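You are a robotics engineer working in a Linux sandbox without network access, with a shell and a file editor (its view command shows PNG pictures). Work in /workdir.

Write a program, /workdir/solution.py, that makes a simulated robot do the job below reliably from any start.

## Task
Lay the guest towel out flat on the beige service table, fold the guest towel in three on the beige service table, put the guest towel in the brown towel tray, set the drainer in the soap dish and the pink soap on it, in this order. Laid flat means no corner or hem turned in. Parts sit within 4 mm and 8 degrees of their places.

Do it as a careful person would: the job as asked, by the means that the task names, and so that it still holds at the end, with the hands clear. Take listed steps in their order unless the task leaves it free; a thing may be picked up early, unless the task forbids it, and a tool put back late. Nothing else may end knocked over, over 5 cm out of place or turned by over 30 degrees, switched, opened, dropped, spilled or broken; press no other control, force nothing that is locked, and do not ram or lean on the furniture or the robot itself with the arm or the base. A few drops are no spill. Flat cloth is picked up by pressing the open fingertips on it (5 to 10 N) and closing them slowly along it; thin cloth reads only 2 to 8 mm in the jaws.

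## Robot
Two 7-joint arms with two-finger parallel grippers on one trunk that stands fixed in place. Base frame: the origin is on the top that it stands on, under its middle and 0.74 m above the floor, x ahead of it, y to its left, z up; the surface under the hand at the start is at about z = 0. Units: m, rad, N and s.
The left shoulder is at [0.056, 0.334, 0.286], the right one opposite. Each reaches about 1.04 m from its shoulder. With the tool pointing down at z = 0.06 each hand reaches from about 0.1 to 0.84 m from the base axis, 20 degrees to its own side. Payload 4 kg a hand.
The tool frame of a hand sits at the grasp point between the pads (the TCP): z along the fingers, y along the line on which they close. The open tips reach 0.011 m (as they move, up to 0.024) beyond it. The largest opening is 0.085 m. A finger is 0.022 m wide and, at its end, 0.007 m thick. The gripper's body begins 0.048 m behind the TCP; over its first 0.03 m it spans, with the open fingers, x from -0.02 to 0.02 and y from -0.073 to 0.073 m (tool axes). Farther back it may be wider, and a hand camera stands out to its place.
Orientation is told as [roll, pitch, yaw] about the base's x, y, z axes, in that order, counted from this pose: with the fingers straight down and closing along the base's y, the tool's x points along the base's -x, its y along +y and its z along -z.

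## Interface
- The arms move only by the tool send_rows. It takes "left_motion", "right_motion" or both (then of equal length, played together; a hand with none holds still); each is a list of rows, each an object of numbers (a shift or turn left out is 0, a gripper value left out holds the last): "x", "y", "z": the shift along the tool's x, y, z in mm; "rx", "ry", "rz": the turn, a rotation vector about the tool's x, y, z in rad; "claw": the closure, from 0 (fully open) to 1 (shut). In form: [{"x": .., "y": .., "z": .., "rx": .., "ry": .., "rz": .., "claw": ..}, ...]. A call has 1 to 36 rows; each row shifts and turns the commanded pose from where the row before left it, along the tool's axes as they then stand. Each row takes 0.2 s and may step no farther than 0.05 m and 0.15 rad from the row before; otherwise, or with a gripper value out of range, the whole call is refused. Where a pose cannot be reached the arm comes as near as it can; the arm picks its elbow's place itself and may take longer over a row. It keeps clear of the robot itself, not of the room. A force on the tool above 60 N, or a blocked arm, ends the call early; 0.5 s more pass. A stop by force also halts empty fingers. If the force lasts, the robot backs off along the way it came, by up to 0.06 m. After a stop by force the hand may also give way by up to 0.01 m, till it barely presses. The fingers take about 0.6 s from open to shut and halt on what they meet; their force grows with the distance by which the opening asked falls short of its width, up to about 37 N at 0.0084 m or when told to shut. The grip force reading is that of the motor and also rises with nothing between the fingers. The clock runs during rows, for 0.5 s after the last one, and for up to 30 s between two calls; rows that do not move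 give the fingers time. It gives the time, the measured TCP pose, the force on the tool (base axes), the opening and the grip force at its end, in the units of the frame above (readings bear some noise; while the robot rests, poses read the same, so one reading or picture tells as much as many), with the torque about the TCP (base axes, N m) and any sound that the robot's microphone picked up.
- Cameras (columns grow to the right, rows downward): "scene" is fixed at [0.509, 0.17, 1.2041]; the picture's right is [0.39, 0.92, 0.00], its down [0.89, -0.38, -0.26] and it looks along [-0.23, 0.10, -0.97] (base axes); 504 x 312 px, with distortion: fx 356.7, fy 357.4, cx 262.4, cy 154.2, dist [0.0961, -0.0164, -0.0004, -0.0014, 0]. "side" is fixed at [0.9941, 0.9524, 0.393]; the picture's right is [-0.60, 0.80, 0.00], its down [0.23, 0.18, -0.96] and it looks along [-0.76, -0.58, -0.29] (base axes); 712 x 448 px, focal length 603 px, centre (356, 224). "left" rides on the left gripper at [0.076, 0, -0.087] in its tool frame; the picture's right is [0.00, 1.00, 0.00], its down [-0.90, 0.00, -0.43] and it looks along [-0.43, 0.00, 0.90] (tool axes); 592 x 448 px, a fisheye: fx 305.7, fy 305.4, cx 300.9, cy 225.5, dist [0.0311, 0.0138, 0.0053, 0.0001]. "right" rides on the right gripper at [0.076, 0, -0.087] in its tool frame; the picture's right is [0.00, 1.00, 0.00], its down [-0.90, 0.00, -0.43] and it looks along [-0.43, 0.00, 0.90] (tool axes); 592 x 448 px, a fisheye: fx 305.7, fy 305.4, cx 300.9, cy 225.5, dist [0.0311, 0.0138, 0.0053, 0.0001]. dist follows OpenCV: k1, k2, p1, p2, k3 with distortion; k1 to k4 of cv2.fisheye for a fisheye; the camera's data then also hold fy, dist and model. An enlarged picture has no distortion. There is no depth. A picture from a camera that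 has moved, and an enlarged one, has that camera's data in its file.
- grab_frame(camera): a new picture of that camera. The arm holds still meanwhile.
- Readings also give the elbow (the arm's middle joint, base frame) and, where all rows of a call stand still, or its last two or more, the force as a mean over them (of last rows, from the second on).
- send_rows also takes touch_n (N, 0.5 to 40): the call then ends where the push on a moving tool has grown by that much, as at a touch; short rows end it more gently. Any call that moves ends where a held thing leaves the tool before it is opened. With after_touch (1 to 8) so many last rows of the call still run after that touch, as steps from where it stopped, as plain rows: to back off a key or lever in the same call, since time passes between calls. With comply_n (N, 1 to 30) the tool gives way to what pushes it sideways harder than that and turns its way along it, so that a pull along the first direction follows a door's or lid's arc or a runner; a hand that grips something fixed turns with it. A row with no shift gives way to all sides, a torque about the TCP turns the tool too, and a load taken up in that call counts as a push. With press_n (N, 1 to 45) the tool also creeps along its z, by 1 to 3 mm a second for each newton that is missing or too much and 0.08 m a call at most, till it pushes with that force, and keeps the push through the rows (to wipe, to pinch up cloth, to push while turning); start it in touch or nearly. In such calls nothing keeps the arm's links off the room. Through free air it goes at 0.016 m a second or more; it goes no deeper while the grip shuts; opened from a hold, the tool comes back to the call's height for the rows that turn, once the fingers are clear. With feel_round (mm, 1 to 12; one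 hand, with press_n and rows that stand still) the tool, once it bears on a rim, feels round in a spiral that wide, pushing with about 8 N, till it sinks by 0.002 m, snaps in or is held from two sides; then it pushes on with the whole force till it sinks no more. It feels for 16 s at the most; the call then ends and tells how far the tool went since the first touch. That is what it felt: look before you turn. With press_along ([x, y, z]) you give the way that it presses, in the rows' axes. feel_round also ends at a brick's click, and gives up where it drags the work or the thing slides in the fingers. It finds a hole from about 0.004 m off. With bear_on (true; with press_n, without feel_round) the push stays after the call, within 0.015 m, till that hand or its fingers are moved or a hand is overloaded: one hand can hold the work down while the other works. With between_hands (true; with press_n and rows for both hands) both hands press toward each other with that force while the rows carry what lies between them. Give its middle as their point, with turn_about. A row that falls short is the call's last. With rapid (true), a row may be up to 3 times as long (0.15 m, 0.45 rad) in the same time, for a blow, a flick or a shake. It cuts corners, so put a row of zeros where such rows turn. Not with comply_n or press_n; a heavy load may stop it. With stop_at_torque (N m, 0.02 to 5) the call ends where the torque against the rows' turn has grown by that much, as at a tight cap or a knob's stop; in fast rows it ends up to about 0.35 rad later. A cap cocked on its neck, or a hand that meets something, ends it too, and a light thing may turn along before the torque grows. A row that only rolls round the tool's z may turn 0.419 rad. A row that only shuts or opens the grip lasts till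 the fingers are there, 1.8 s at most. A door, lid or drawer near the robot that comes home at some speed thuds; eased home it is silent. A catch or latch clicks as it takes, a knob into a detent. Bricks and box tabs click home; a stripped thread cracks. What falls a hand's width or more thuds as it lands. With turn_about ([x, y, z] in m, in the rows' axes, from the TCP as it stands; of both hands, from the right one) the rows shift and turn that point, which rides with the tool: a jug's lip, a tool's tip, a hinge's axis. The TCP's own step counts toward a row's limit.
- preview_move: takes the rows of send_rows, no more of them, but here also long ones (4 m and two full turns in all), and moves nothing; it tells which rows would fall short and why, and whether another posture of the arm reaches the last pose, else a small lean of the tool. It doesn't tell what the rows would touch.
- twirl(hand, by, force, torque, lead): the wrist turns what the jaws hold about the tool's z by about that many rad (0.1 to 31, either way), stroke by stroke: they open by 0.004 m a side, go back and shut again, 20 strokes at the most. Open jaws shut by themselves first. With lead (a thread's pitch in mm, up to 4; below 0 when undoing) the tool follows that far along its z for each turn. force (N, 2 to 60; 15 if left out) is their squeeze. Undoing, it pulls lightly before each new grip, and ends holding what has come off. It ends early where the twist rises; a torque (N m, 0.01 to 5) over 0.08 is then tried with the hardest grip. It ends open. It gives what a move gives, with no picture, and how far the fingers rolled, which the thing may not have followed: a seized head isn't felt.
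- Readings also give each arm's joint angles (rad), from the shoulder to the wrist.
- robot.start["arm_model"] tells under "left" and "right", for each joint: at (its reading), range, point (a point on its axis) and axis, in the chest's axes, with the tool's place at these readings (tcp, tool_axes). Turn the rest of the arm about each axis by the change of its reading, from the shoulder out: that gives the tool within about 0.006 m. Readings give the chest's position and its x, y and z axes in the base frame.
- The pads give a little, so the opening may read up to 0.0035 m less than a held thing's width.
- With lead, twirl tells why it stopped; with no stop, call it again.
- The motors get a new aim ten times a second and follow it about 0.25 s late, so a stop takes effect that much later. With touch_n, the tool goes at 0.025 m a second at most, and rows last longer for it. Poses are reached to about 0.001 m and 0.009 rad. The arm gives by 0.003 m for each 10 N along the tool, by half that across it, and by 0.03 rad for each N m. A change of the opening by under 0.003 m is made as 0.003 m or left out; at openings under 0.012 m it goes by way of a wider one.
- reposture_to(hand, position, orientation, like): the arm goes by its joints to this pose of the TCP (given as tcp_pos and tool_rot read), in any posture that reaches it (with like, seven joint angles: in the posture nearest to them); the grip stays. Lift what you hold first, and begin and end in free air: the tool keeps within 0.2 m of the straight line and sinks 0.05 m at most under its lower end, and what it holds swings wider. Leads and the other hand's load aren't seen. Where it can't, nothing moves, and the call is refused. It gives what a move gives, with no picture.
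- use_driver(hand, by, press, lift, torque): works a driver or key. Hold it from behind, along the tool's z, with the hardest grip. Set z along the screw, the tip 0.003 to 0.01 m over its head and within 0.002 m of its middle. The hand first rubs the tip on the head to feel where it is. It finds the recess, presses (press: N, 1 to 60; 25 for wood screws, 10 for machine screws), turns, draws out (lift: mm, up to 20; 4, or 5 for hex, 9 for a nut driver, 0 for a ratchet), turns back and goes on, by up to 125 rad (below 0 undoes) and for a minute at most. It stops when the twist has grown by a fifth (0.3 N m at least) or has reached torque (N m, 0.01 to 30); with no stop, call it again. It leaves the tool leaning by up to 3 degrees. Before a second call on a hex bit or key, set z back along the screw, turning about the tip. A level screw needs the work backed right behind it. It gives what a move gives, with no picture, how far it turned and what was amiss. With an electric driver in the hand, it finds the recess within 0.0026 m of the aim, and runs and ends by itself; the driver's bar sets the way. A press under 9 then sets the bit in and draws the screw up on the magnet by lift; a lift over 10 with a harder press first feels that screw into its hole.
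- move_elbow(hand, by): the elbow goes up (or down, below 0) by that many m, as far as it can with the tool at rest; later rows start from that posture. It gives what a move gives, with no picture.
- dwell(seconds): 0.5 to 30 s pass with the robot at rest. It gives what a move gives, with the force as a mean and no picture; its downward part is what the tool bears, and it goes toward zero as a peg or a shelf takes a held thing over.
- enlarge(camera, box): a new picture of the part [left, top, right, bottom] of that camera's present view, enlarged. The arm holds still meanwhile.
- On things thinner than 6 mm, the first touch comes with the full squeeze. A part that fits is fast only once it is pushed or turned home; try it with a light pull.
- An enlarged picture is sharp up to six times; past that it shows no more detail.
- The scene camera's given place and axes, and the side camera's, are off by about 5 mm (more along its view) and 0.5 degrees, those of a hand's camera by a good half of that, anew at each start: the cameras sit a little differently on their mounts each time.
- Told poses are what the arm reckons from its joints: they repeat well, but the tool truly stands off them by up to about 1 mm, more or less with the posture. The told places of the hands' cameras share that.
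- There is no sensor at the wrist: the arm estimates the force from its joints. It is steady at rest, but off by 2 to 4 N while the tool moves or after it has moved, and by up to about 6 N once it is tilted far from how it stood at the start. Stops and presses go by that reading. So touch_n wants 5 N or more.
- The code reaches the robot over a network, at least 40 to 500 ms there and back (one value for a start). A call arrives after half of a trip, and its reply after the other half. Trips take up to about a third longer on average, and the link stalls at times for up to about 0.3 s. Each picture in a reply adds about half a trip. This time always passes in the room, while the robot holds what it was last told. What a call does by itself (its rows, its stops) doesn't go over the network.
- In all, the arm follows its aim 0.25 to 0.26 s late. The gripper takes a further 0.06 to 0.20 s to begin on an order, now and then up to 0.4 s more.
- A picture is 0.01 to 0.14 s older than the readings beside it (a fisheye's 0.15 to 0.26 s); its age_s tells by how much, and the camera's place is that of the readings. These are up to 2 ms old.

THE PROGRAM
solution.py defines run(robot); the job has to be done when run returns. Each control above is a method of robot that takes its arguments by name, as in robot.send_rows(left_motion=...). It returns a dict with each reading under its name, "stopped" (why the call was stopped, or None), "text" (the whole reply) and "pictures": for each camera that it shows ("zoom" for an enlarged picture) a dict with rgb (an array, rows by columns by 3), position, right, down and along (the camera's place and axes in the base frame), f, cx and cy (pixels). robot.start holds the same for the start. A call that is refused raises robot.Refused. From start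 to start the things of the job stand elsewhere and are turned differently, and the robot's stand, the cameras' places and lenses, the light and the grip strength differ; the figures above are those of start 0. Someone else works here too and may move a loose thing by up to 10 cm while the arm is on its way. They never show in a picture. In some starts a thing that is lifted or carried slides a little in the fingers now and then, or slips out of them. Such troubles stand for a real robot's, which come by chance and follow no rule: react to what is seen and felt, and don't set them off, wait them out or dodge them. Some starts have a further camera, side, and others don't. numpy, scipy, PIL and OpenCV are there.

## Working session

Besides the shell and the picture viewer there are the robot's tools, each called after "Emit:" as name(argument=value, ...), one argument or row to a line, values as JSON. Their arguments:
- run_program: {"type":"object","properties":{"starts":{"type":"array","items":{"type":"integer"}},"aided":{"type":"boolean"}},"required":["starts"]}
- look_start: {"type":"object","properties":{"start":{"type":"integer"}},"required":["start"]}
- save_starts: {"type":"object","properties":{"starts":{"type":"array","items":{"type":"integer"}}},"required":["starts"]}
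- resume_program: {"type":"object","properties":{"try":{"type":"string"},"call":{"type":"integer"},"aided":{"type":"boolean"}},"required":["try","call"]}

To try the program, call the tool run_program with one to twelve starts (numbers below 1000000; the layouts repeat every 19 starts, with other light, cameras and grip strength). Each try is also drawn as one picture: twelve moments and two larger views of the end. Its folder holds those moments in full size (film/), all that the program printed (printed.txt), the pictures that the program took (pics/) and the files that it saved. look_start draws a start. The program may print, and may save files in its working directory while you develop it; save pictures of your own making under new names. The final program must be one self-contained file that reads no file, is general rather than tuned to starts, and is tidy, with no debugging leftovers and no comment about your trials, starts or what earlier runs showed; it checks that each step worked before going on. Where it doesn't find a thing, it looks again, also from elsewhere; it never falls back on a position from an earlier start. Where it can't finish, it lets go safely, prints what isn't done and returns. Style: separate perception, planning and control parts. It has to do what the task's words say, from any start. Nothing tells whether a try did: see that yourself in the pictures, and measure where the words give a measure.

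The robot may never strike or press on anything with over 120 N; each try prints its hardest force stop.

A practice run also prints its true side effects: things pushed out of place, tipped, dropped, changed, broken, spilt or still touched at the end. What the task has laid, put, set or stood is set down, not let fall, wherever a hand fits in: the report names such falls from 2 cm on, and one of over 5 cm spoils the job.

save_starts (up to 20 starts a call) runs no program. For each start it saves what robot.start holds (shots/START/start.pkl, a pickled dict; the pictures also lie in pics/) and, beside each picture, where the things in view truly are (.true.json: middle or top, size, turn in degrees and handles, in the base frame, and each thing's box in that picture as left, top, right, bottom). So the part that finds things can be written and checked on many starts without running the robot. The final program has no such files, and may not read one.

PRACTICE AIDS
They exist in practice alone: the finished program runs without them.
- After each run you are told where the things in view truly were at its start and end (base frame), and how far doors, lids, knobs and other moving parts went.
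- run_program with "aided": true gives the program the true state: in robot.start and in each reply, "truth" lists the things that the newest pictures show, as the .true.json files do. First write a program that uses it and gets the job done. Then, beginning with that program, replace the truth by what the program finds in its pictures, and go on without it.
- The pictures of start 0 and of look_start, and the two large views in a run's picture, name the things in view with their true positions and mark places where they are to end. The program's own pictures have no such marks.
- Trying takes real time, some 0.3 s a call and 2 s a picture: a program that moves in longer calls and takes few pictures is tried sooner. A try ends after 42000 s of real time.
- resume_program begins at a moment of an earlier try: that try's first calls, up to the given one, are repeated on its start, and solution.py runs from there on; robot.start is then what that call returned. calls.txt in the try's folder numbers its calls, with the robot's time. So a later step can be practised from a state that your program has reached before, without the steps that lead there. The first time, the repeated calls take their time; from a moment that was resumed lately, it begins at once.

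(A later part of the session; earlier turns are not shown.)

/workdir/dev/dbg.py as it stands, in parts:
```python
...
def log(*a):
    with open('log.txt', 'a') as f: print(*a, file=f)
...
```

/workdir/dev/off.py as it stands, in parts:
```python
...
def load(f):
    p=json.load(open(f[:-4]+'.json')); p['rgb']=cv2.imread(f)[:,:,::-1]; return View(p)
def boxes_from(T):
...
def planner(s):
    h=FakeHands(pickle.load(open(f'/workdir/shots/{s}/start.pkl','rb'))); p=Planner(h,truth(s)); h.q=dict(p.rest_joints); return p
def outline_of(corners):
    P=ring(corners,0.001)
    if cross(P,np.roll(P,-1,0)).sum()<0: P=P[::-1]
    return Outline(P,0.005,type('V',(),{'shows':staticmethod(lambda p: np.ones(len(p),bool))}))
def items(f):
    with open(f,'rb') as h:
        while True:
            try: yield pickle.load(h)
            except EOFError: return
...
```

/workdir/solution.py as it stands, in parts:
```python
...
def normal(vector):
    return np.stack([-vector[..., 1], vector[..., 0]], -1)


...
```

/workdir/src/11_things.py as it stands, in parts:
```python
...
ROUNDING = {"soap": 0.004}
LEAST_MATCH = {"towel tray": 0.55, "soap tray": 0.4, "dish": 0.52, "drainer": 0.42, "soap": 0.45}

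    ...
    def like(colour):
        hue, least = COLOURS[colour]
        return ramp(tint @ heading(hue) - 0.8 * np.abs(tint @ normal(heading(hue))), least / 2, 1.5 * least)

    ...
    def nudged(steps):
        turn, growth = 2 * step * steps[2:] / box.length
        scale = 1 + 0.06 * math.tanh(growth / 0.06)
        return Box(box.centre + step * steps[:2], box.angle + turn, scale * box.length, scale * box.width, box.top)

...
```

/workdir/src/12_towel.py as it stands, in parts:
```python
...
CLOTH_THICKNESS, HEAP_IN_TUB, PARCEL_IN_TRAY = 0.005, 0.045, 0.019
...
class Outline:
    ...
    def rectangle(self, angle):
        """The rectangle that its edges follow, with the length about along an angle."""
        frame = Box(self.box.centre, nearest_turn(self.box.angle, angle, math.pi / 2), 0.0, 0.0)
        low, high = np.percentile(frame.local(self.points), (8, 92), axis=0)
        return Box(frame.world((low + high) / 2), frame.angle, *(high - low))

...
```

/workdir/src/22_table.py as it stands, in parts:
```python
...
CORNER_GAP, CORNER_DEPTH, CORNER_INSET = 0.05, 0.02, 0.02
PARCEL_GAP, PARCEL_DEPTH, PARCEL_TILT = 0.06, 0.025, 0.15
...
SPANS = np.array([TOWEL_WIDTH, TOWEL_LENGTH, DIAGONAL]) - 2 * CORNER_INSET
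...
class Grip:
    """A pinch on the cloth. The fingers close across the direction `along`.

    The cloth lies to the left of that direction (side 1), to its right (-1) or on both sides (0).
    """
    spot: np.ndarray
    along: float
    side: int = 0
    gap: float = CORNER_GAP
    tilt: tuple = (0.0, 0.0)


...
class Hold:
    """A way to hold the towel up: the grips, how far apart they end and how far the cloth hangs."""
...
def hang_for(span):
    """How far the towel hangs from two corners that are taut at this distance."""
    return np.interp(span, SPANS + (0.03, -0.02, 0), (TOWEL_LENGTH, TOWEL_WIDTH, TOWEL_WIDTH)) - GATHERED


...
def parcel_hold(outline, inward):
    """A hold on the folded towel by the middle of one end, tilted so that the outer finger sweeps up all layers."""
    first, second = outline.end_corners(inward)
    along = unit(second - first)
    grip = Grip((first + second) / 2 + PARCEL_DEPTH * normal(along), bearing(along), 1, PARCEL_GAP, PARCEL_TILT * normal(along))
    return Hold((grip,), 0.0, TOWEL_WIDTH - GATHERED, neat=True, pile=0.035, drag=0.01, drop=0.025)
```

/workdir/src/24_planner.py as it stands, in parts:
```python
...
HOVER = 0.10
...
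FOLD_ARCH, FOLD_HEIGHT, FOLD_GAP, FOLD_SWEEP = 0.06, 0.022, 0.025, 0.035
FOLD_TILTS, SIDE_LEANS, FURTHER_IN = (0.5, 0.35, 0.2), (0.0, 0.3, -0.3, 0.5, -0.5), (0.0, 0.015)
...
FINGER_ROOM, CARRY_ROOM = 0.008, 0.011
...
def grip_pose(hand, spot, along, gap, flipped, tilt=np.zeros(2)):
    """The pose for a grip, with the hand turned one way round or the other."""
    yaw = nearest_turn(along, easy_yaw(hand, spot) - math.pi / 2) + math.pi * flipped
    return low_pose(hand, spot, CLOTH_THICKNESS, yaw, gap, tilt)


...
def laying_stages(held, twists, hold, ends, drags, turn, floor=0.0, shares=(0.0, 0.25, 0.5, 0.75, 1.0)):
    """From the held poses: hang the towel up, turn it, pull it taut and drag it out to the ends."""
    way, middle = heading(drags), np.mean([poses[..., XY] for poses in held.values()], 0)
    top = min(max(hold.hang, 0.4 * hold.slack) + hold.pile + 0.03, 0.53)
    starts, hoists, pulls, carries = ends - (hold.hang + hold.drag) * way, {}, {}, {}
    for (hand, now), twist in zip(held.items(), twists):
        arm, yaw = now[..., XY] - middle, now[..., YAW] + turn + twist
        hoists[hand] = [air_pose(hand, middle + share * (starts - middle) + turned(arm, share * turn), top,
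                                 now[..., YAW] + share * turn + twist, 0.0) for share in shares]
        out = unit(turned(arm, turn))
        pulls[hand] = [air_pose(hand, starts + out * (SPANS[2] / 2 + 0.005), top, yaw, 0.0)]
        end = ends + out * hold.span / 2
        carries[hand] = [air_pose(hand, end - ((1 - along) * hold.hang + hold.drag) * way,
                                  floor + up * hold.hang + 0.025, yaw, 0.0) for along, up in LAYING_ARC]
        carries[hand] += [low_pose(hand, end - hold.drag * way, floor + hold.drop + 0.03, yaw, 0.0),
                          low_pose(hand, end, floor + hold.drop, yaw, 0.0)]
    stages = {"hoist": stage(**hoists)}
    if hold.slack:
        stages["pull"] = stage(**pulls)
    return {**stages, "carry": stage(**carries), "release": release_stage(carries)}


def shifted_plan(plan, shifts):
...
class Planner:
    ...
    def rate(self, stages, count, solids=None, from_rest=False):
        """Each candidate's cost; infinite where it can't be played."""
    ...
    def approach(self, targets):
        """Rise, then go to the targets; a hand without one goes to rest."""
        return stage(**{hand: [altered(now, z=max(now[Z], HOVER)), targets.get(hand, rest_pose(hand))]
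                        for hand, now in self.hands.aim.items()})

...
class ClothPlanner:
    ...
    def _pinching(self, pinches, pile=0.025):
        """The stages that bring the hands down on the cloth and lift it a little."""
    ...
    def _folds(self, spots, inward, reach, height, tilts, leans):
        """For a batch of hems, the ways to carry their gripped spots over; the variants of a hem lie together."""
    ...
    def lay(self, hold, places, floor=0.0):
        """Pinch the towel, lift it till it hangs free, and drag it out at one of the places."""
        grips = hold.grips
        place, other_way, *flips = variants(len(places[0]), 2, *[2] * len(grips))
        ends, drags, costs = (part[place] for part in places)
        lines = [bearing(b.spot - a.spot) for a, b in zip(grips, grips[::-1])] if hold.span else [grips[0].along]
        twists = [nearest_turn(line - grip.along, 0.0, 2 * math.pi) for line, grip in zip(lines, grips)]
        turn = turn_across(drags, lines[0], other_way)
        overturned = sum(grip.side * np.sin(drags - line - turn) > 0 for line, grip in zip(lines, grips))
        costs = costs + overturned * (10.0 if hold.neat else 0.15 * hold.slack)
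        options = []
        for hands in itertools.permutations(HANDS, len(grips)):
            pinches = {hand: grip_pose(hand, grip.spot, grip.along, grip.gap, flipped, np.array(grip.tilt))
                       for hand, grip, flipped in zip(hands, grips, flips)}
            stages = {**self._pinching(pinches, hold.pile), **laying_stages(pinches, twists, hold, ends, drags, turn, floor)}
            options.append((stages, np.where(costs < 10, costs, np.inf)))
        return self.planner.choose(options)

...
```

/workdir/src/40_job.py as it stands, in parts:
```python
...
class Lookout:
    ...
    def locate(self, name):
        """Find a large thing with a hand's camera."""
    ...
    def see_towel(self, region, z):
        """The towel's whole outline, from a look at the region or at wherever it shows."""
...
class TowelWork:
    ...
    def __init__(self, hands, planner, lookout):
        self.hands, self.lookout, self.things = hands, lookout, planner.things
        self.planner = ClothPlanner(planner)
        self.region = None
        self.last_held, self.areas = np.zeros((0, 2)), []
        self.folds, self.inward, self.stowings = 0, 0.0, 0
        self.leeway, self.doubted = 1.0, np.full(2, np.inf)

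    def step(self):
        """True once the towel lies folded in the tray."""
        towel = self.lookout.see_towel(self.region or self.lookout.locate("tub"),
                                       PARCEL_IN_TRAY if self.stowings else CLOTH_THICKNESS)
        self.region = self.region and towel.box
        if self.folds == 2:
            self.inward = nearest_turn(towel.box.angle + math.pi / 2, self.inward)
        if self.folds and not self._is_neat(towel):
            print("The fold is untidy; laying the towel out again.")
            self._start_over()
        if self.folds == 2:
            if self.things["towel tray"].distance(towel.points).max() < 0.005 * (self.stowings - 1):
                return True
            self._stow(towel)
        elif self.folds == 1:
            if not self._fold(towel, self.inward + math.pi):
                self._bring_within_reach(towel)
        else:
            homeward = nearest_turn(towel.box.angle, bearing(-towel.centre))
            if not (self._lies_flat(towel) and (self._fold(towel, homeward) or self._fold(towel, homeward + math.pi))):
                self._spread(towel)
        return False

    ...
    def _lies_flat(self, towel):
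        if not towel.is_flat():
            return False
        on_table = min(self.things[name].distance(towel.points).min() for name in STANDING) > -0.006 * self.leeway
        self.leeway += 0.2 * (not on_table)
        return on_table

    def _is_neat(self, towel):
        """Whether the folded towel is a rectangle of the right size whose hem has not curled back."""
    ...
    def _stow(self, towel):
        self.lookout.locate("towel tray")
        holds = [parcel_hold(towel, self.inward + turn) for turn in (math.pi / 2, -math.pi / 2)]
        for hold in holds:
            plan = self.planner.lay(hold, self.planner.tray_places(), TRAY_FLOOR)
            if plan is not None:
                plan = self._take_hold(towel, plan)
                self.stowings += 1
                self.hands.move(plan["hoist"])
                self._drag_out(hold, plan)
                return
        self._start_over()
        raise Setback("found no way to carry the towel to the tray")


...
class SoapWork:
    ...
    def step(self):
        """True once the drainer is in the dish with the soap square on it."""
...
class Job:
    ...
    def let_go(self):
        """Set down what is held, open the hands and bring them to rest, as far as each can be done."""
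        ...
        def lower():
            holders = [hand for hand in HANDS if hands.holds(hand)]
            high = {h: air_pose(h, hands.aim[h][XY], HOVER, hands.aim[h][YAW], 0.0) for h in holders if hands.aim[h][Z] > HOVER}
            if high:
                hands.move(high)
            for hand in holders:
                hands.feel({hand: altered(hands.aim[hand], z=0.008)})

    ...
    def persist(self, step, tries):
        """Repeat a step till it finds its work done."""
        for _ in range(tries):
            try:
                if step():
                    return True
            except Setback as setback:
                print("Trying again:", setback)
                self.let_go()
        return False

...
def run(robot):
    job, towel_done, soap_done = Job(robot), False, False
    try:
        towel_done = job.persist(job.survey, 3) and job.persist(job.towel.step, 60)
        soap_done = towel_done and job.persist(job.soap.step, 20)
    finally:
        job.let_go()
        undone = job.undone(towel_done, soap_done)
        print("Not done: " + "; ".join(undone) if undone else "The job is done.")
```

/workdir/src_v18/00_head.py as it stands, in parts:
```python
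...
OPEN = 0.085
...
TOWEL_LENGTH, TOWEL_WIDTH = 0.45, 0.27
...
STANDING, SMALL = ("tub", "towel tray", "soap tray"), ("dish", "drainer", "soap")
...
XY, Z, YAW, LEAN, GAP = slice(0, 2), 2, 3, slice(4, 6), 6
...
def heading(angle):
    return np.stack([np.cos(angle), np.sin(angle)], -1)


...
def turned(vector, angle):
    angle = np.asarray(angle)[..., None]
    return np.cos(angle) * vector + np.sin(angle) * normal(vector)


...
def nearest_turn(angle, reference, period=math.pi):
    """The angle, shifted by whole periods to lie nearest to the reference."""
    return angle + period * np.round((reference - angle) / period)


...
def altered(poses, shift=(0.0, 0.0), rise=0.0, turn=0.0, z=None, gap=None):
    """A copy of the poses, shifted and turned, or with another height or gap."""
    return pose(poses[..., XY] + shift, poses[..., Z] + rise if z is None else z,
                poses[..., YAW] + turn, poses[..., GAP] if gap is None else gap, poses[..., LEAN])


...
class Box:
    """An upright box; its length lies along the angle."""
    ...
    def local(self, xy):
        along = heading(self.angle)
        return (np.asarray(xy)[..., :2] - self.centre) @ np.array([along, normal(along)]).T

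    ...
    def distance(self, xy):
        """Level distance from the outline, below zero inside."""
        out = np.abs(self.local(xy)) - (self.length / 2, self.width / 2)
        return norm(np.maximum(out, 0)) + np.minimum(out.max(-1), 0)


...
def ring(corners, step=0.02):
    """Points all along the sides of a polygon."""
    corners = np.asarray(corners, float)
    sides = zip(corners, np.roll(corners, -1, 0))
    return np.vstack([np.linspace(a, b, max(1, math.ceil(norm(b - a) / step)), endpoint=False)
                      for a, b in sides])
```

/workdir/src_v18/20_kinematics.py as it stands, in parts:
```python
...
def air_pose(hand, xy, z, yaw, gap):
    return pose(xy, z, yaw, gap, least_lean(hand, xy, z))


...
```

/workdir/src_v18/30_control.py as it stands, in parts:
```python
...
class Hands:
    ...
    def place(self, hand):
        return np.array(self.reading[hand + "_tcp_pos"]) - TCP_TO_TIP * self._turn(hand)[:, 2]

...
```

```bash
cd /workdir && python3 - <<'EOF'
def sub(path, old, new):
    s = open(path).read()
    assert s.count(old) == 1, (path, old, s.count(old))
    open(path, 'w').write(s.replace(old, new))
J='src/40_job.py'
sub('src/11_things.py', '{"towel tray": 0.55,', '{"towel tray": 0.45,')
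sub(J, '''            if self.things["towel tray"].distance(towel.points).max() <''', '''            if self.lookout.locate("towel tray").distance(towel.points).max() <''')
sub(J, '''        self.lookout.locate("towel tray")
        holds = [parcel_hold(towel, self.inward + turn) for turn in (math.pi / 2, -math.pi / 2)]
        for hold in holds:
''', '''        for hold in (parcel_hold(towel, self.inward + turn) for turn in (math.pi / 2, -math.pi / 2)):
''')
sub(J, '''        on_table = min(self.things[name].distance(towel.points).min() for name in STANDING) > -0.006 * self.leeway
        self.leeway += 0.2 * (not on_table)
        return on_table
''', '''        clear = min(self.things[name].distance(towel.points).min() for name in STANDING) > -0.003 * self.overlaps
        self.overlaps += not clear
        return clear
''')
sub(J, '''        self.leeway, self.doubted = 1.0, np.full(2, np.inf)
''', '''        self.leeway, self.overlaps, self.doubted = 1.0, 0, np.full(2, np.inf)
''')
EOF
cat > dev/r7.py <<'EOF'
PARCEL_TILT = 0.15
def run(robot):
    job = Job(robot); H = job.hands; W = job.towel
    S = pickle.load(open('/workdir/dev/r7.pkl', 'rb'))
    c = H.place('left')
    things, box, inward = min(S, key=lambda s: abs(s[0]-robot.start['t']))[1:]
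    job.planner.things.update({k: Box(*v) for k, v in things.items()})
    W.region, W.inward, W.folds = Box(*box), inward, 2
    W.step()
    towel = job.lookout.see_towel(W.region, PARCEL_IN_TRAY); W.inward = nearest_turn(towel.box.angle + math.pi / 2, W.inward); W._is_neat(towel)
    T = job.planner.things['towel tray']; r = towel.rectangle(T.angle)
    print('tilt', PARCEL_TILT, 'gap', PARCEL_GAP, 'local', T.local(r.centre), 'skew', math.degrees(r.angle-T.angle), 'size', r.length, r.width, 'dev', np.abs(r.distance(towel.points)).max())
    print(''.join(l for l in open('log.txt') if l.split()[0] in ('lower', 'pinch', 'lifted', 'tighten', 'release')))
EOF
cat > dev/t27.py <<'EOF'
exec(open('/workdir/dev/off.py').read())
import re
S=[]
for d in sorted(glob.glob('/workdir/runs/020_*')):
    L=open(d+'/log.txt').read(); its=list(items(d+'/data.pkl'))
    for c in [int(x) for x in re.findall(r'> _stow \[(\d+)\]',L)]:
        a=[s for s in its if s[0]=='see' and s[1]==c][0]; f=[i for i in its if i[0]=='find' and i[1]>c][0]
        B=boxes_from(f[5].values()); t=float(re.findall(r'\[%d\] t=([\d.]+)'%c,L)[0]); o=outline_of(a[5][::20]).box
        tup=lambda b:(b.centre,b.angle,b.length,b.width,b.top)
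        S.append((t,{k:tup(B[k]) for k in STANDING},tup(o),a[7])); print(d,c,t)
pickle.dump(S,open('/workdir/dev/r7.pkl','wb'))
EOF
python3 dev/t27.py; python3 - <<'EOF'
import pickle,re
S=pickle.load(open('/workdir/dev/r7.pkl','rb'))
lit=repr([(t,{k:(list(map(float,v[0])),*map(float,v[1:])) for k,v in th.items()},(list(map(float,b[0])),*map(float,b[1:])),float(i)) for t,th,b,i in S])
s=open('/workdir/dev/r7.py').read().replace("pickle.load(open('/workdir/dev/r7.pkl', 'rb'))",lit).replace("Box(*v)","Box(np.array(v[0]), *v[1:])").replace("Box(*box)","Box(np.array(box[0]), *box[1:])")
open('/workdir/dev/r7.py','w').write(s)
EOF
./build.sh dev/dbg.py dev/r7.py
```

```text
/workdir/runs/020_start50 173 430.0
/workdir/runs/020_start51 139 321.7
/workdir/runs/020_start51 155 353.7
/workdir/runs/020_start51 237 557.7
/workdir/runs/020_start52 103 278.8
/workdir/runs/020_start53 87 219.1
/workdir/runs/020_start54 154 368.9
/workdir/runs/020_start55 192 475.2
/workdir/runs/020_start55 208 505.2
/workdir/runs/020_start56 232 532.5
/workdir/runs/020_start56 312 716.6
/workdir/runs/020_start57 365 941.0
/workdir/runs/020_start58 107 252.8
/workdir/runs/020_start59 109 257.7
/workdir/runs/020_start65 191 465.0
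/workdir/runs/020_start67 149 386.8
1926 solution.py
```

Emit:
resume_program(
  try="020_start54",
  call=154,
  aided=true,
)

```text
start 54: the program ran to its end; ended at 405 s after 16 calls; force stops 0; side effects: none; picture: runs/021_start54/film.png
truly, at the start (base frame, m): guest towel middle [0.296, 0.195, 0.024], its own corners [[0.419, 0.189, 0.007], [0.376, 0.284, 0.007], [0.176, 0.228, 0.024], [0.192, 0.104, 0.048]], 26% lying open; beige service table top [0.33, -0.15, 0.0], turned 90.0 degrees; towel tray top [0.501, -0.512, 0.004], turned 103.0 degrees; soap drainer middle [0.58, 0.214, 0.014], turned 180.0 degrees; guest soap middle [0.58, 0.294, 0.015], turned 180.0 degrees; soap tray middle [0.58, 0.2, 0.006], turned 90.0 degrees; laundry tub middle [0.294, 0.197, 0.033], turned 106.0 degrees; soap dish middle [0.58, 0.12, 0.012], turned 180.0 degrees
truly, at the end (base frame, m): guest towel middle [0.495, -0.517, 0.013], its own corners [[0.646, -0.562, 0.028], [0.375, -0.602, 0.03], [0.351, -0.487, 0.013], [0.62, -0.436, 0.017]], 36% lying open; beige service table top [0.33, -0.15, 0.0], turned 90.0 degrees; towel tray top [0.501, -0.512, 0.004], turned 103.0 degrees; soap drainer middle [0.58, 0.214, 0.014], turned 180.0 degrees; guest soap middle [0.58, 0.294, 0.015], turned 180.0 degrees; brown towel tray middle [0.501, -0.512, 0.011], turned 103.0 degrees; laundry tub middle [0.306, 0.199, 0.033], turned 106.0 degrees; soap tray middle [0.58, 0.2, 0.006], turned 90.0 degrees
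tilt 0.15 gap 0.06 local [-0.006  0.002] skew -2.3138847573991477 size 0.27834089225855363 0.14855938958792275 dev 0.0054402391343533335
     lower [8] right 0.0020 stopped in row 10 (right hand): the force on the tool changed by as much as was asked; the commanded pose now lies on the row's line, as far along as the tool got [-0.9, -0.3, 1.9]
     pinch [9] touch z -0.0 dt 2.8 [(0.0074, 0.0152, 23.1)]
     lifted [(0.012, 22.7)]
     release [12] {'right': (0.0112, 20.3)}
```

```bash
cd /workdir && cat > dev/t28.py <<'EOF'
exec(open('/workdir/dev/off.py').read())
for run in eval(sys.argv[1]):
  R=[]
  for d in sorted(glob.glob(f'/workdir/runs/{run:03d}_*')):
    prev=None
    for it in items(d+'/data.pkl'):
        if it[0]!='see': continue
        if it[6]==2 and prev[6]==1:
            K=np.array(it[3]['corners'])[:,:2]; C=np.array(it[3]['own_corners']); way=heading(it[7]); a=K@way; lo,hi=np.sort(a)[:2].mean(),np.sort(a)[2:].mean()
            x=np.sort(C[:,:2]@way)
            R.append((hi-lo,x[0]-lo,x[1]-lo,hi-x[2],hi-x[3],it[3]['lies_open'])); print(run,d[-2:],it[1],np.array(R[-1]),'z',C[np.argsort(C[:,:2]@way),2])
        prev=it
  print('mean',np.mean(R,0))
EOF
python3 dev/t28.py [18,20]
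```

```text
18 38 307 [0.151 0.019 0.02  0.016 0.006 0.39 ] z [0.011 0.007 0.027 0.025]
18 39 154 [0.151 0.025 0.045 0.022 0.014 0.38 ] z [0.008 0.021 0.023 0.032]
18 40 91 [0.145 0.008 0.021 0.013 0.001 0.38 ] z [0.012 0.012 0.025 0.024]
18 40 309 [0.144 0.009 0.033 0.023 0.014 0.39 ] z [0.005 0.021 0.009 0.031]
18 41 143 [0.156 0.022 0.026 0.035 0.021 0.39 ] z [0.011 0.011 0.033 0.024]
18 41 259 [0.15  0.019 0.057 0.017 0.011 0.4  ] z [0.009 0.016 0.02  0.028]
18 42 389 [0.152 0.015 0.02  0.018 0.013 0.37 ] z [0.013 0.012 0.019 0.025]
18 43 95 [0.153 0.015 0.023 0.03  0.019 0.39 ] z [0.013 0.014 0.018 0.018]
18 43 219 [0.152 0.015 0.018 0.015 0.015 0.37 ] z [0.011 0.009 0.03  0.022]
18 43 414 [0.147 0.006 0.008 0.017 0.016 0.35 ] z [0.009 0.014 0.022 0.023]
18 44 129 [0.151 0.016 0.017 0.017 0.012 0.38 ] z [0.009 0.013 0.024 0.023]
18 45 131 [0.158 0.024 0.025 0.04  0.023 0.4  ] z [0.011 0.011 0.022 0.025]
18 45 257 [0.15  0.02  0.026 0.06  0.057 0.35 ] z [0.011 0.011 0.02  0.017]
18 46 255 [0.15  0.009 0.02  0.026 0.019 0.38 ] z [0.009 0.003 0.024 0.026]
18 47 131 [0.148 0.006 0.021 0.024 0.007 0.35 ] z [0.014 0.012 0.028 0.023]
18 47 317 [0.15  0.015 0.044 0.021 0.015 0.37 ] z [0.009 0.022 0.015 0.035]
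18 48 147 [0.151 0.016 0.02  0.019 0.016 0.37 ] z [0.015 0.007 0.029 0.021]
18 49 159 [0.15  0.021 0.043 0.026 0.024 0.39 ] z [0.01  0.023 0.025 0.015]
mean [0.151 0.016 0.027 0.024 0.017 0.378]
20 50 173 [0.149 0.023 0.026 0.006 0.006 0.37 ] z [0.013 0.009 0.021 0.03 ]
20 51 139 [0.144 0.017 0.02  0.005 0.003 0.37 ] z [0.009 0.01  0.037 0.029]
20 51 237 [ 0.143  0.012  0.018  0.005 -0.003  0.37 ] z [0.011 0.014 0.036 0.027]
20 52 103 [ 0.146  0.015  0.022  0.006 -0.001  0.38 ] z [0.014 0.009 0.017 0.029]
20 53 87 [ 0.144  0.017  0.019  0.005 -0.002  0.37 ] z [0.01  0.01  0.028 0.032]
20 54 154 [0.143 0.017 0.025 0.01  0.001 0.37 ] z [0.009 0.014 0.034 0.024]
20 55 192 [0.145 0.017 0.019 0.004 0.001 0.36 ] z [0.013 0.012 0.028 0.027]
20 56 232 [0.153 0.027 0.027 0.014 0.01  0.37 ] z [0.014 0.009 0.03  0.022]
20 56 312 [0.147 0.019 0.024 0.009 0.006 0.37 ] z [0.014 0.009 0.033 0.027]
20 57 365 [ 0.143  0.017  0.052  0.006 -0.     0.38 ] z [0.008 0.02  0.024 0.032]
20 58 107 [ 0.146  0.016  0.027  0.009 -0.004  0.38 ] z [0.012 0.016 0.019 0.025]
20 59 109 [0.145 0.018 0.019 0.002 0.001 0.36 ] z [0.01  0.009 0.03  0.029]
20 65 191 [ 0.138  0.006  0.015  0.004 -0.002  0.37 ] z [0.01  0.009 0.035 0.026]
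20 67 149 [ 0.149  0.008  0.054  0.009 -0.004  0.37 ] z [0.009 0.02  0.024 0.016]
mean [0.145 0.016 0.026 0.007 0.001 0.371]
```

```bash
cd /workdir && cat > dev/t29.py <<'EOF'
exec(open('/workdir/dev/off.py').read())
R=[]
for run in eval(sys.argv[1]):
  for d in sorted(glob.glob(f'/workdir/runs/{run:03d}_*')):
    prev=None
    for it in items(d+'/data.pkl'):
        if it[0]!='see': continue
        if it[6]==2 and prev[6]==1:
            way=heading(it[7]); K=np.array(it[3]['corners'])[:,:2]; lo=np.sort(K@way)[:2].mean(); C=np.array(it[3]['own_corners']); inner=np.argsort(C[:,:2]@way)[:2]
            C0=np.array(prev[3]['own_corners']); K0=np.sort(np.array(prev[3]['corners'])[:,:2]@way); L0=K0[2:].mean()-K0[:2].mean()
            for k in inner: R.append((C0[k,:2]@way-lo, C[k,:2]@way-lo, C[k,2], K0[2:].mean()-C0[k,:2]@way, L0, run, int(d[-2:])))
        prev=it
R=np.array(sorted(R)); print('before(from crease) after z flap L0'); print(R[:26]); print(R[R[:,5]==20][:,:5].mean(0),R[R[:,5]==20][:,:5].std(0))
EOF
python3 dev/t29.py [18,20]
```

```text
before(from crease) after z flap L0
[[ 0.013  0.006  0.014  0.152  0.294 18.    47.   ]
 [ 0.019  0.015  0.009  0.131  0.298 20.    65.   ]
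 [ 0.02   0.006  0.01   0.131  0.298 20.    65.   ]
 [ 0.022  0.006  0.009  0.143  0.298 18.    43.   ]
 [ 0.024  0.008  0.014  0.141  0.298 18.    43.   ]
 [ 0.024  0.033  0.021  0.139  0.299 18.    40.   ]
 [ 0.025  0.009  0.005  0.138  0.299 18.    40.   ]
 [ 0.026  0.015  0.009  0.143  0.298 18.    47.   ]
 [ 0.026  0.008  0.009  0.131  0.3   20.    67.   ]
 [ 0.026  0.018  0.014  0.131  0.299 20.    51.   ]
 [ 0.027  0.012  0.011  0.131  0.299 20.    51.   ]
 [ 0.028  0.017  0.009  0.131  0.298 20.    51.   ]
 [ 0.03   0.008  0.012  0.144  0.299 18.    40.   ]
 [ 0.03   0.017  0.008  0.128  0.296 20.    57.   ]
 [ 0.03   0.018  0.01   0.132  0.3   20.    59.   ]
 [ 0.031  0.044  0.022  0.138  0.298 18.    47.   ]
 [ 0.031  0.017  0.01   0.131  0.3   20.    53.   ]
 [ 0.031  0.009  0.009  0.137  0.294 18.    46.   ]
 [ 0.032  0.019  0.01   0.13   0.3   20.    53.   ]
 [ 0.032  0.019  0.011  0.138  0.3   18.    38.   ]
 [ 0.033  0.015  0.011  0.138  0.299 18.    43.   ]
 [ 0.033  0.016  0.012  0.134  0.299 20.    58.   ]
 [ 0.034  0.019  0.014  0.131  0.301 20.    56.   ]
 [ 0.034  0.019  0.009  0.135  0.3   18.    41.   ]
 [ 0.035  0.021  0.012  0.131  0.294 18.    47.   ]
 [ 0.035  0.015  0.014  0.128  0.307 20.    52.   ]]
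[0.035 0.021 0.012 0.128 0.3  ] [0.007 0.01  0.003 0.004 0.003]
```

```bash
cd /workdir && python3 - <<'EOF'
def sub(path, old, new):
    s = open(path).read()
    assert s.count(old) == 1, (path, old, s.count(old))
    open(path, 'w').write(s.replace(old, new))
T='src/22_table.py'
sub(T, '    tilt: tuple = (0.0, 0.0)\n', '    tilt: float = 0.0\n')
sub(T, '''    The cloth lies to the left of that direction (side 1), to its right (-1) or on both sides (0).
''', '''    The cloth lies to the left of that direction (side 1), to its right (-1) or on both sides (0).
    A tilt to the left sets the right finger lower.
''')
sub(T, '''    """A hold on the folded towel by the middle of one end, tilted so that the outer finger sweeps up all layers."""''',
 '''    """A hold on the folded towel by the middle of one end; the lower, outer finger sweeps up all layers."""''')
sub(T, 'PARCEL_GAP, PARCEL_TILT * normal(along))', 'PARCEL_GAP, PARCEL_TILT)')
sub('src/24_planner.py', '''grip_pose(hand, grip.spot, grip.along, grip.gap, flipped, np.array(grip.tilt))
''', '''grip_pose(hand, grip.spot, grip.along, grip.gap, flipped,
                                       grip.tilt * normal(heading(grip.along)))
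''')
J='src/40_job.py'
sub(J, '''        """Repeat a step till it finds its work done."""''', '''        """Repeat a step till it finds its work done; after any trouble, let go and begin anew."""''')
sub(J, '''            except Setback as setback:
                print("Trying again:", setback)
''', '''            except Exception as trouble:
                print("Trying again:", trouble)
''')
sub(J, '''    job, towel_done, soap_done = Job(robot), False, False
    try:
        towel_done = job.persist(job.survey, 3) and job.persist(job.towel.step, 60)
        soap_done = towel_done and job.persist(job.soap.step, 20)
    finally:
        job.let_go()
        undone = job.undone(towel_done, soap_done)
        print("Not done: " + "; ".join(undone) if undone else "The job is done.")
''', '''    job = Job(robot)
    towel_done = job.persist(job.survey, 3) and job.persist(job.towel.step, 60)
    soap_done = towel_done and job.persist(job.soap.step, 20)
    job.let_go()
    undone = job.undone(towel_done, soap_done)
    print("Not done: " + "; ".join(undone) if undone else "The job is done.")
''')
EOF
./build.sh; awk 'length>120{print FILENAME":"FNR": "length": "$0}' src/*.py; python3 -m pyflakes solution.py 2>&1 | head; python3 - <<'EOF'
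import ast,re,collections
s=open('/workdir/solution.py').read(); t=ast.parse(s)
names=[n.name for n in ast.walk(t) if isinstance(n,(ast.FunctionDef,ast.ClassDef))]+[x.id for n in t.body if isinstance(n,ast.Assign) for tg in n.targets for x in ast.walk(tg) if isinstance(x,ast.Name)]
print([n for n in set(names) if len(re.findall(r'\b'+n+r'\b',s))<2])
EOF
```

```text
1791 solution.py
src/11_things.py:34: 132:     chance = {"towel tray": np.maximum(like("brown"), 0.5 * like("teal")), "soap tray": blue, "dish": (1 - blue) * (1 - 0.6 * wood),
src/11_things.py:82: 126:     return nudged(optimize.minimize(lambda steps: -rate(nudged(steps)), np.zeros(4), method="Nelder-Mead", options=options).x)
src/22_table.py:31: 132:         points = np.vstack([ring(middle + scale * (shape - middle), step) for scale, step in ((1, 0.04), (0.7, 0.06), (0.3, 0.08))])
src/24_planner.py:174: 123:                             for x in (-0.012, 0.0, 0.012) for y in np.linspace(0, 2 * FINGER_ROOM, 5) for sign in (1, -1)])
src/24_planner.py:214: 125:             "approach": self.planner.approach({h: altered(p, z=HOVER + pile - 0.025, gap=OPEN) for h, p in pinches.items()}),
src/24_planner.py:251: 122:         spots = [centres + turned(np.array([CORNER_DEPTH - length / 2, side * SPANS[0] / 2]), inward) for side in (1, -1)]
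src/24_planner.py:253: 124:         for stages, extra in self._folds(spots, inward, 2 * TOWEL_LENGTH / 3, FOLD_HEIGHT, FOLD_TILTS[1:2], SIDE_LEANS[:3]):
src/24_planner.py:312: 125:             stages = {**self._pinching(pinches, hold.pile), **laying_stages(pinches, twists, hold, ends, drags, turn, floor)}
src/40_job.py:214: 127:             choices = [Hold((), span, hang_for(span), neat=True) for span in (taut, min(taut, hold.span), min(taut, SPANS[0]))]
src/40_job.py:371: 128:             high = {h: air_pose(h, hands.aim[h][XY], HOVER, hands.aim[h][YAW], 0.0) for h in holders if hands.aim[h][Z] > HOVER}
python3.13: No module named pyflakes
[]
```

```bash
cd /workdir && python3 - <<'EOF'
def sub(path, old, new):
    s = open(path).read()
    assert s.count(old) == 1, (path, old, s.count(old))
    open(path, 'w').write(s.replace(old, new))
sub('src/11_things.py', '''    chance = {"towel tray": np.maximum(like("brown"), 0.5 * like("teal")), "soap tray": blue, "dish": (1 - blue) * (1 - 0.6 * wood),
              "drainer": np.maximum(wood, 0.5 * pink), "soap": np.maximum(pink, 0.75 * glare * (1 - wood))}[name]
''', '''    chance = {"towel tray": np.maximum(like("brown"), 0.5 * like("teal")),
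              "soap tray": blue,
              "dish": (1 - blue) * (1 - 0.6 * wood),
              "drainer": np.maximum(wood, 0.5 * pink),
              "soap": np.maximum(pink, 0.75 * glare * (1 - wood))}[name]
''')
sub('src/11_things.py', '''    return nudged(optimize.minimize(lambda steps: -rate(nudged(steps)), np.zeros(4), method="Nelder-Mead", options=options).x)
''', '''    best = optimize.minimize(lambda steps: -rate(nudged(steps)), np.zeros(4), method="Nelder-Mead", options=options)
    return nudged(best.x)
''')
sub('src/22_table.py', '''        points = np.vstack([ring(middle + scale * (shape - middle), step) for scale, step in ((1, 0.04), (0.7, 0.06), (0.3, 0.08))])
''', '''        points = np.vstack([ring(middle + scale * (shape - middle), step)
                            for scale, step in ((1, 0.04), (0.7, 0.06), (0.3, 0.08))])
''')
P='src/24_planner.py'
sub(P, '''                            for x in (-0.012, 0.0, 0.012) for y in np.linspace(0, 2 * FINGER_ROOM, 5) for sign in (1, -1)])
''', '''                            for x in (-0.012, 0.0, 0.012) for y in np.linspace(0, 2 * FINGER_ROOM, 5)
                            for sign in (1, -1)])
''')
sub(P, '''        return {
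            "approach": self.planner.approach({h: altered(p, z=HOVER + pile - 0.025, gap=OPEN) for h, p in pinches.items()}),
''', '''        hovers = {hand: altered(pinch, z=HOVER + pile - 0.025, gap=OPEN) for hand, pinch in pinches.items()}
        return {
            "approach": self.planner.approach(hovers),
''')
sub(P, '''        spots = [centres + turned(np.array([CORNER_DEPTH - length / 2, side * SPANS[0] / 2]), inward) for side in (1, -1)]
        costs = []
        for stages, extra in self._folds(spots, inward, 2 * TOWEL_LENGTH / 3, FOLD_HEIGHT, FOLD_TILTS[1:2], SIDE_LEANS[:3]):
''', '''        spots = [centres + turned(np.array([CORNER_DEPTH - length / 2, side * SPANS[0] / 2]), inward)
                 for side in (1, -1)]
        costs, reach = [], 2 * TOWEL_LENGTH / 3
        for stages, extra in self._folds(spots, inward, reach, FOLD_HEIGHT, FOLD_TILTS[1:2], SIDE_LEANS[:3]):
''')
sub(P, '''            stages = {**self._pinching(pinches, hold.pile), **laying_stages(pinches, twists, hold, ends, drags, turn, floor)}
''', '''            stages = {**self._pinching(pinches, hold.pile),
                      **laying_stages(pinches, twists, hold, ends, drags, turn, floor)}
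''')
J='src/40_job.py'
sub(J, '''            choices = [Hold((), span, hang_for(span), neat=True) for span in (taut, min(taut, hold.span), min(taut, SPANS[0]))]
''', '''            spans = np.minimum(taut, (taut, hold.span, SPANS[0]))
            choices = [Hold((), span, hang_for(span), neat=True) for span in spans]
''')
sub(J, '''            high = {h: air_pose(h, hands.aim[h][XY], HOVER, hands.aim[h][YAW], 0.0) for h in holders if hands.aim[h][Z] > HOVER}
''', '''            high = {h: air_pose(h, p[XY], HOVER, p[YAW], 0.0)
                    for h, p in hands.aim.items() if h in holders and p[Z] > HOVER}
''')
EOF
./build.sh dev/dbg.py; python3 - <<'EOF'
exec(open('/workdir/dev/off.py').read())
for i in list(items('/workdir/runs/020_start55/data.pkl')):
    if i[0]=='see' and i[1]<60: print(i[1], i[3]['centre'])
EOF
sed -n '/^\[8[0-9]\]/,/LETGO/p' runs/020_start55/log.txt | cut -c1-330 | head -24; timeout 300 python3 dev/t10.py 0 5 8 12
```

```text
1924 solution.py
15 [0.304, 0.207, 0.024]
27 [0.498, -0.103, 0.02]
37 [0.498, -0.103, 0.02]
55 [0.447, -0.186, 0.007]
[86] t=204.4 wall=1892 folds 1 area 0.0902 box 0.331x0.301 open 0.74 top 0.022 sides [0.269 0.172 0.276 0.19 ] cz [0.01  0.014 0.003 0.003]  
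     NEAT False folds 1 L 0.320 W 0.297 dev 0.022 flap 0.11900000000000008 leeway 1.0 tray 0.377
  > _spread [86]
     take corner dist [0.033, 0.025] {'l': (array([ 0.126, -0.152,  0.005,  2.242,  0.   ,  0.   ]), array([0.41 , 0.094, 0.012, 2.225, 0.   , 0.   ])), 'r': (array([ 0.275, -0.339,  0.005,  2.242, -0.187,  0.235]), array([ 0.555, -0.095,  0.012,  2.225,  0.   ,  0.   ]))}
     lower [91] left 0.0016 stopped in row 8 (left hand): the force on the tool changed by as much as was asked; the commanded pose now lies on the row's line, as far along as the tool got [-1.2, -0.1, 3.8]
     lower [92] right 0.0046 stopped in row 7 (right hand): the force on the tool changed by as much as was asked; the commanded pose now lies on the row's line, as far along as the tool got [1.8, -1.9, 3.8]
     pinch [93] touch z 0.0 0.0026 dt 6.8 [(0.0025, 0.0072, 7.1), (0.0045, 0.0043, 28.3)]
     release [93] {'left': (0.0072, 7.1)}
     tighten calls 2 dt 3.2 [(0.0043, 27.9), (0.0043, 27.7)]
     lifted [(0.0043, 27.7), (0.0043, 27.1)]
     pull [98] 0.237 -> 0.241 stopped in row 3 (right hand): the force on the tool changed by as much as was asked; the commanded pose now lies on the row's line, as far along as the tool got [(0.0043, [1.6, -4.7, 0.6]), (0.0041, [-1.8, 3.4, 2.5])]
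LETGO [98] <run_path>.Setback: found no way to lay the towel down {'left': 0.0043, 'right': 0.0041}
 0 flat [0.24 0.2 ] 0.79 k 2.41 room 0.019 10.0s | tilts [0.5, 0.5] 2nd 0.5 stow ['l', 'r'] lay y.y.
 5 flat [0.36 0.07] 2.36 k 0.39 room 0.030 9.1s | tilts [0.35, 0.5] 2nd 0.5 stow ['l', 'r'] lay yyyy
 8 flat [ 0.28 -0.15] 0.52 k 0.95 room 0.009 9.6s | tilts [0.35, 0.5] 2nd 0.35 stow ['r', 'r'] lay yyyy
12 flat [ 0.39 -0.08] 2.88 k 0.65 room 0.031 8.9s | tilts [0.35, 0.5] 2nd 0.5 stow ['r', 'r'] lay yy..
```

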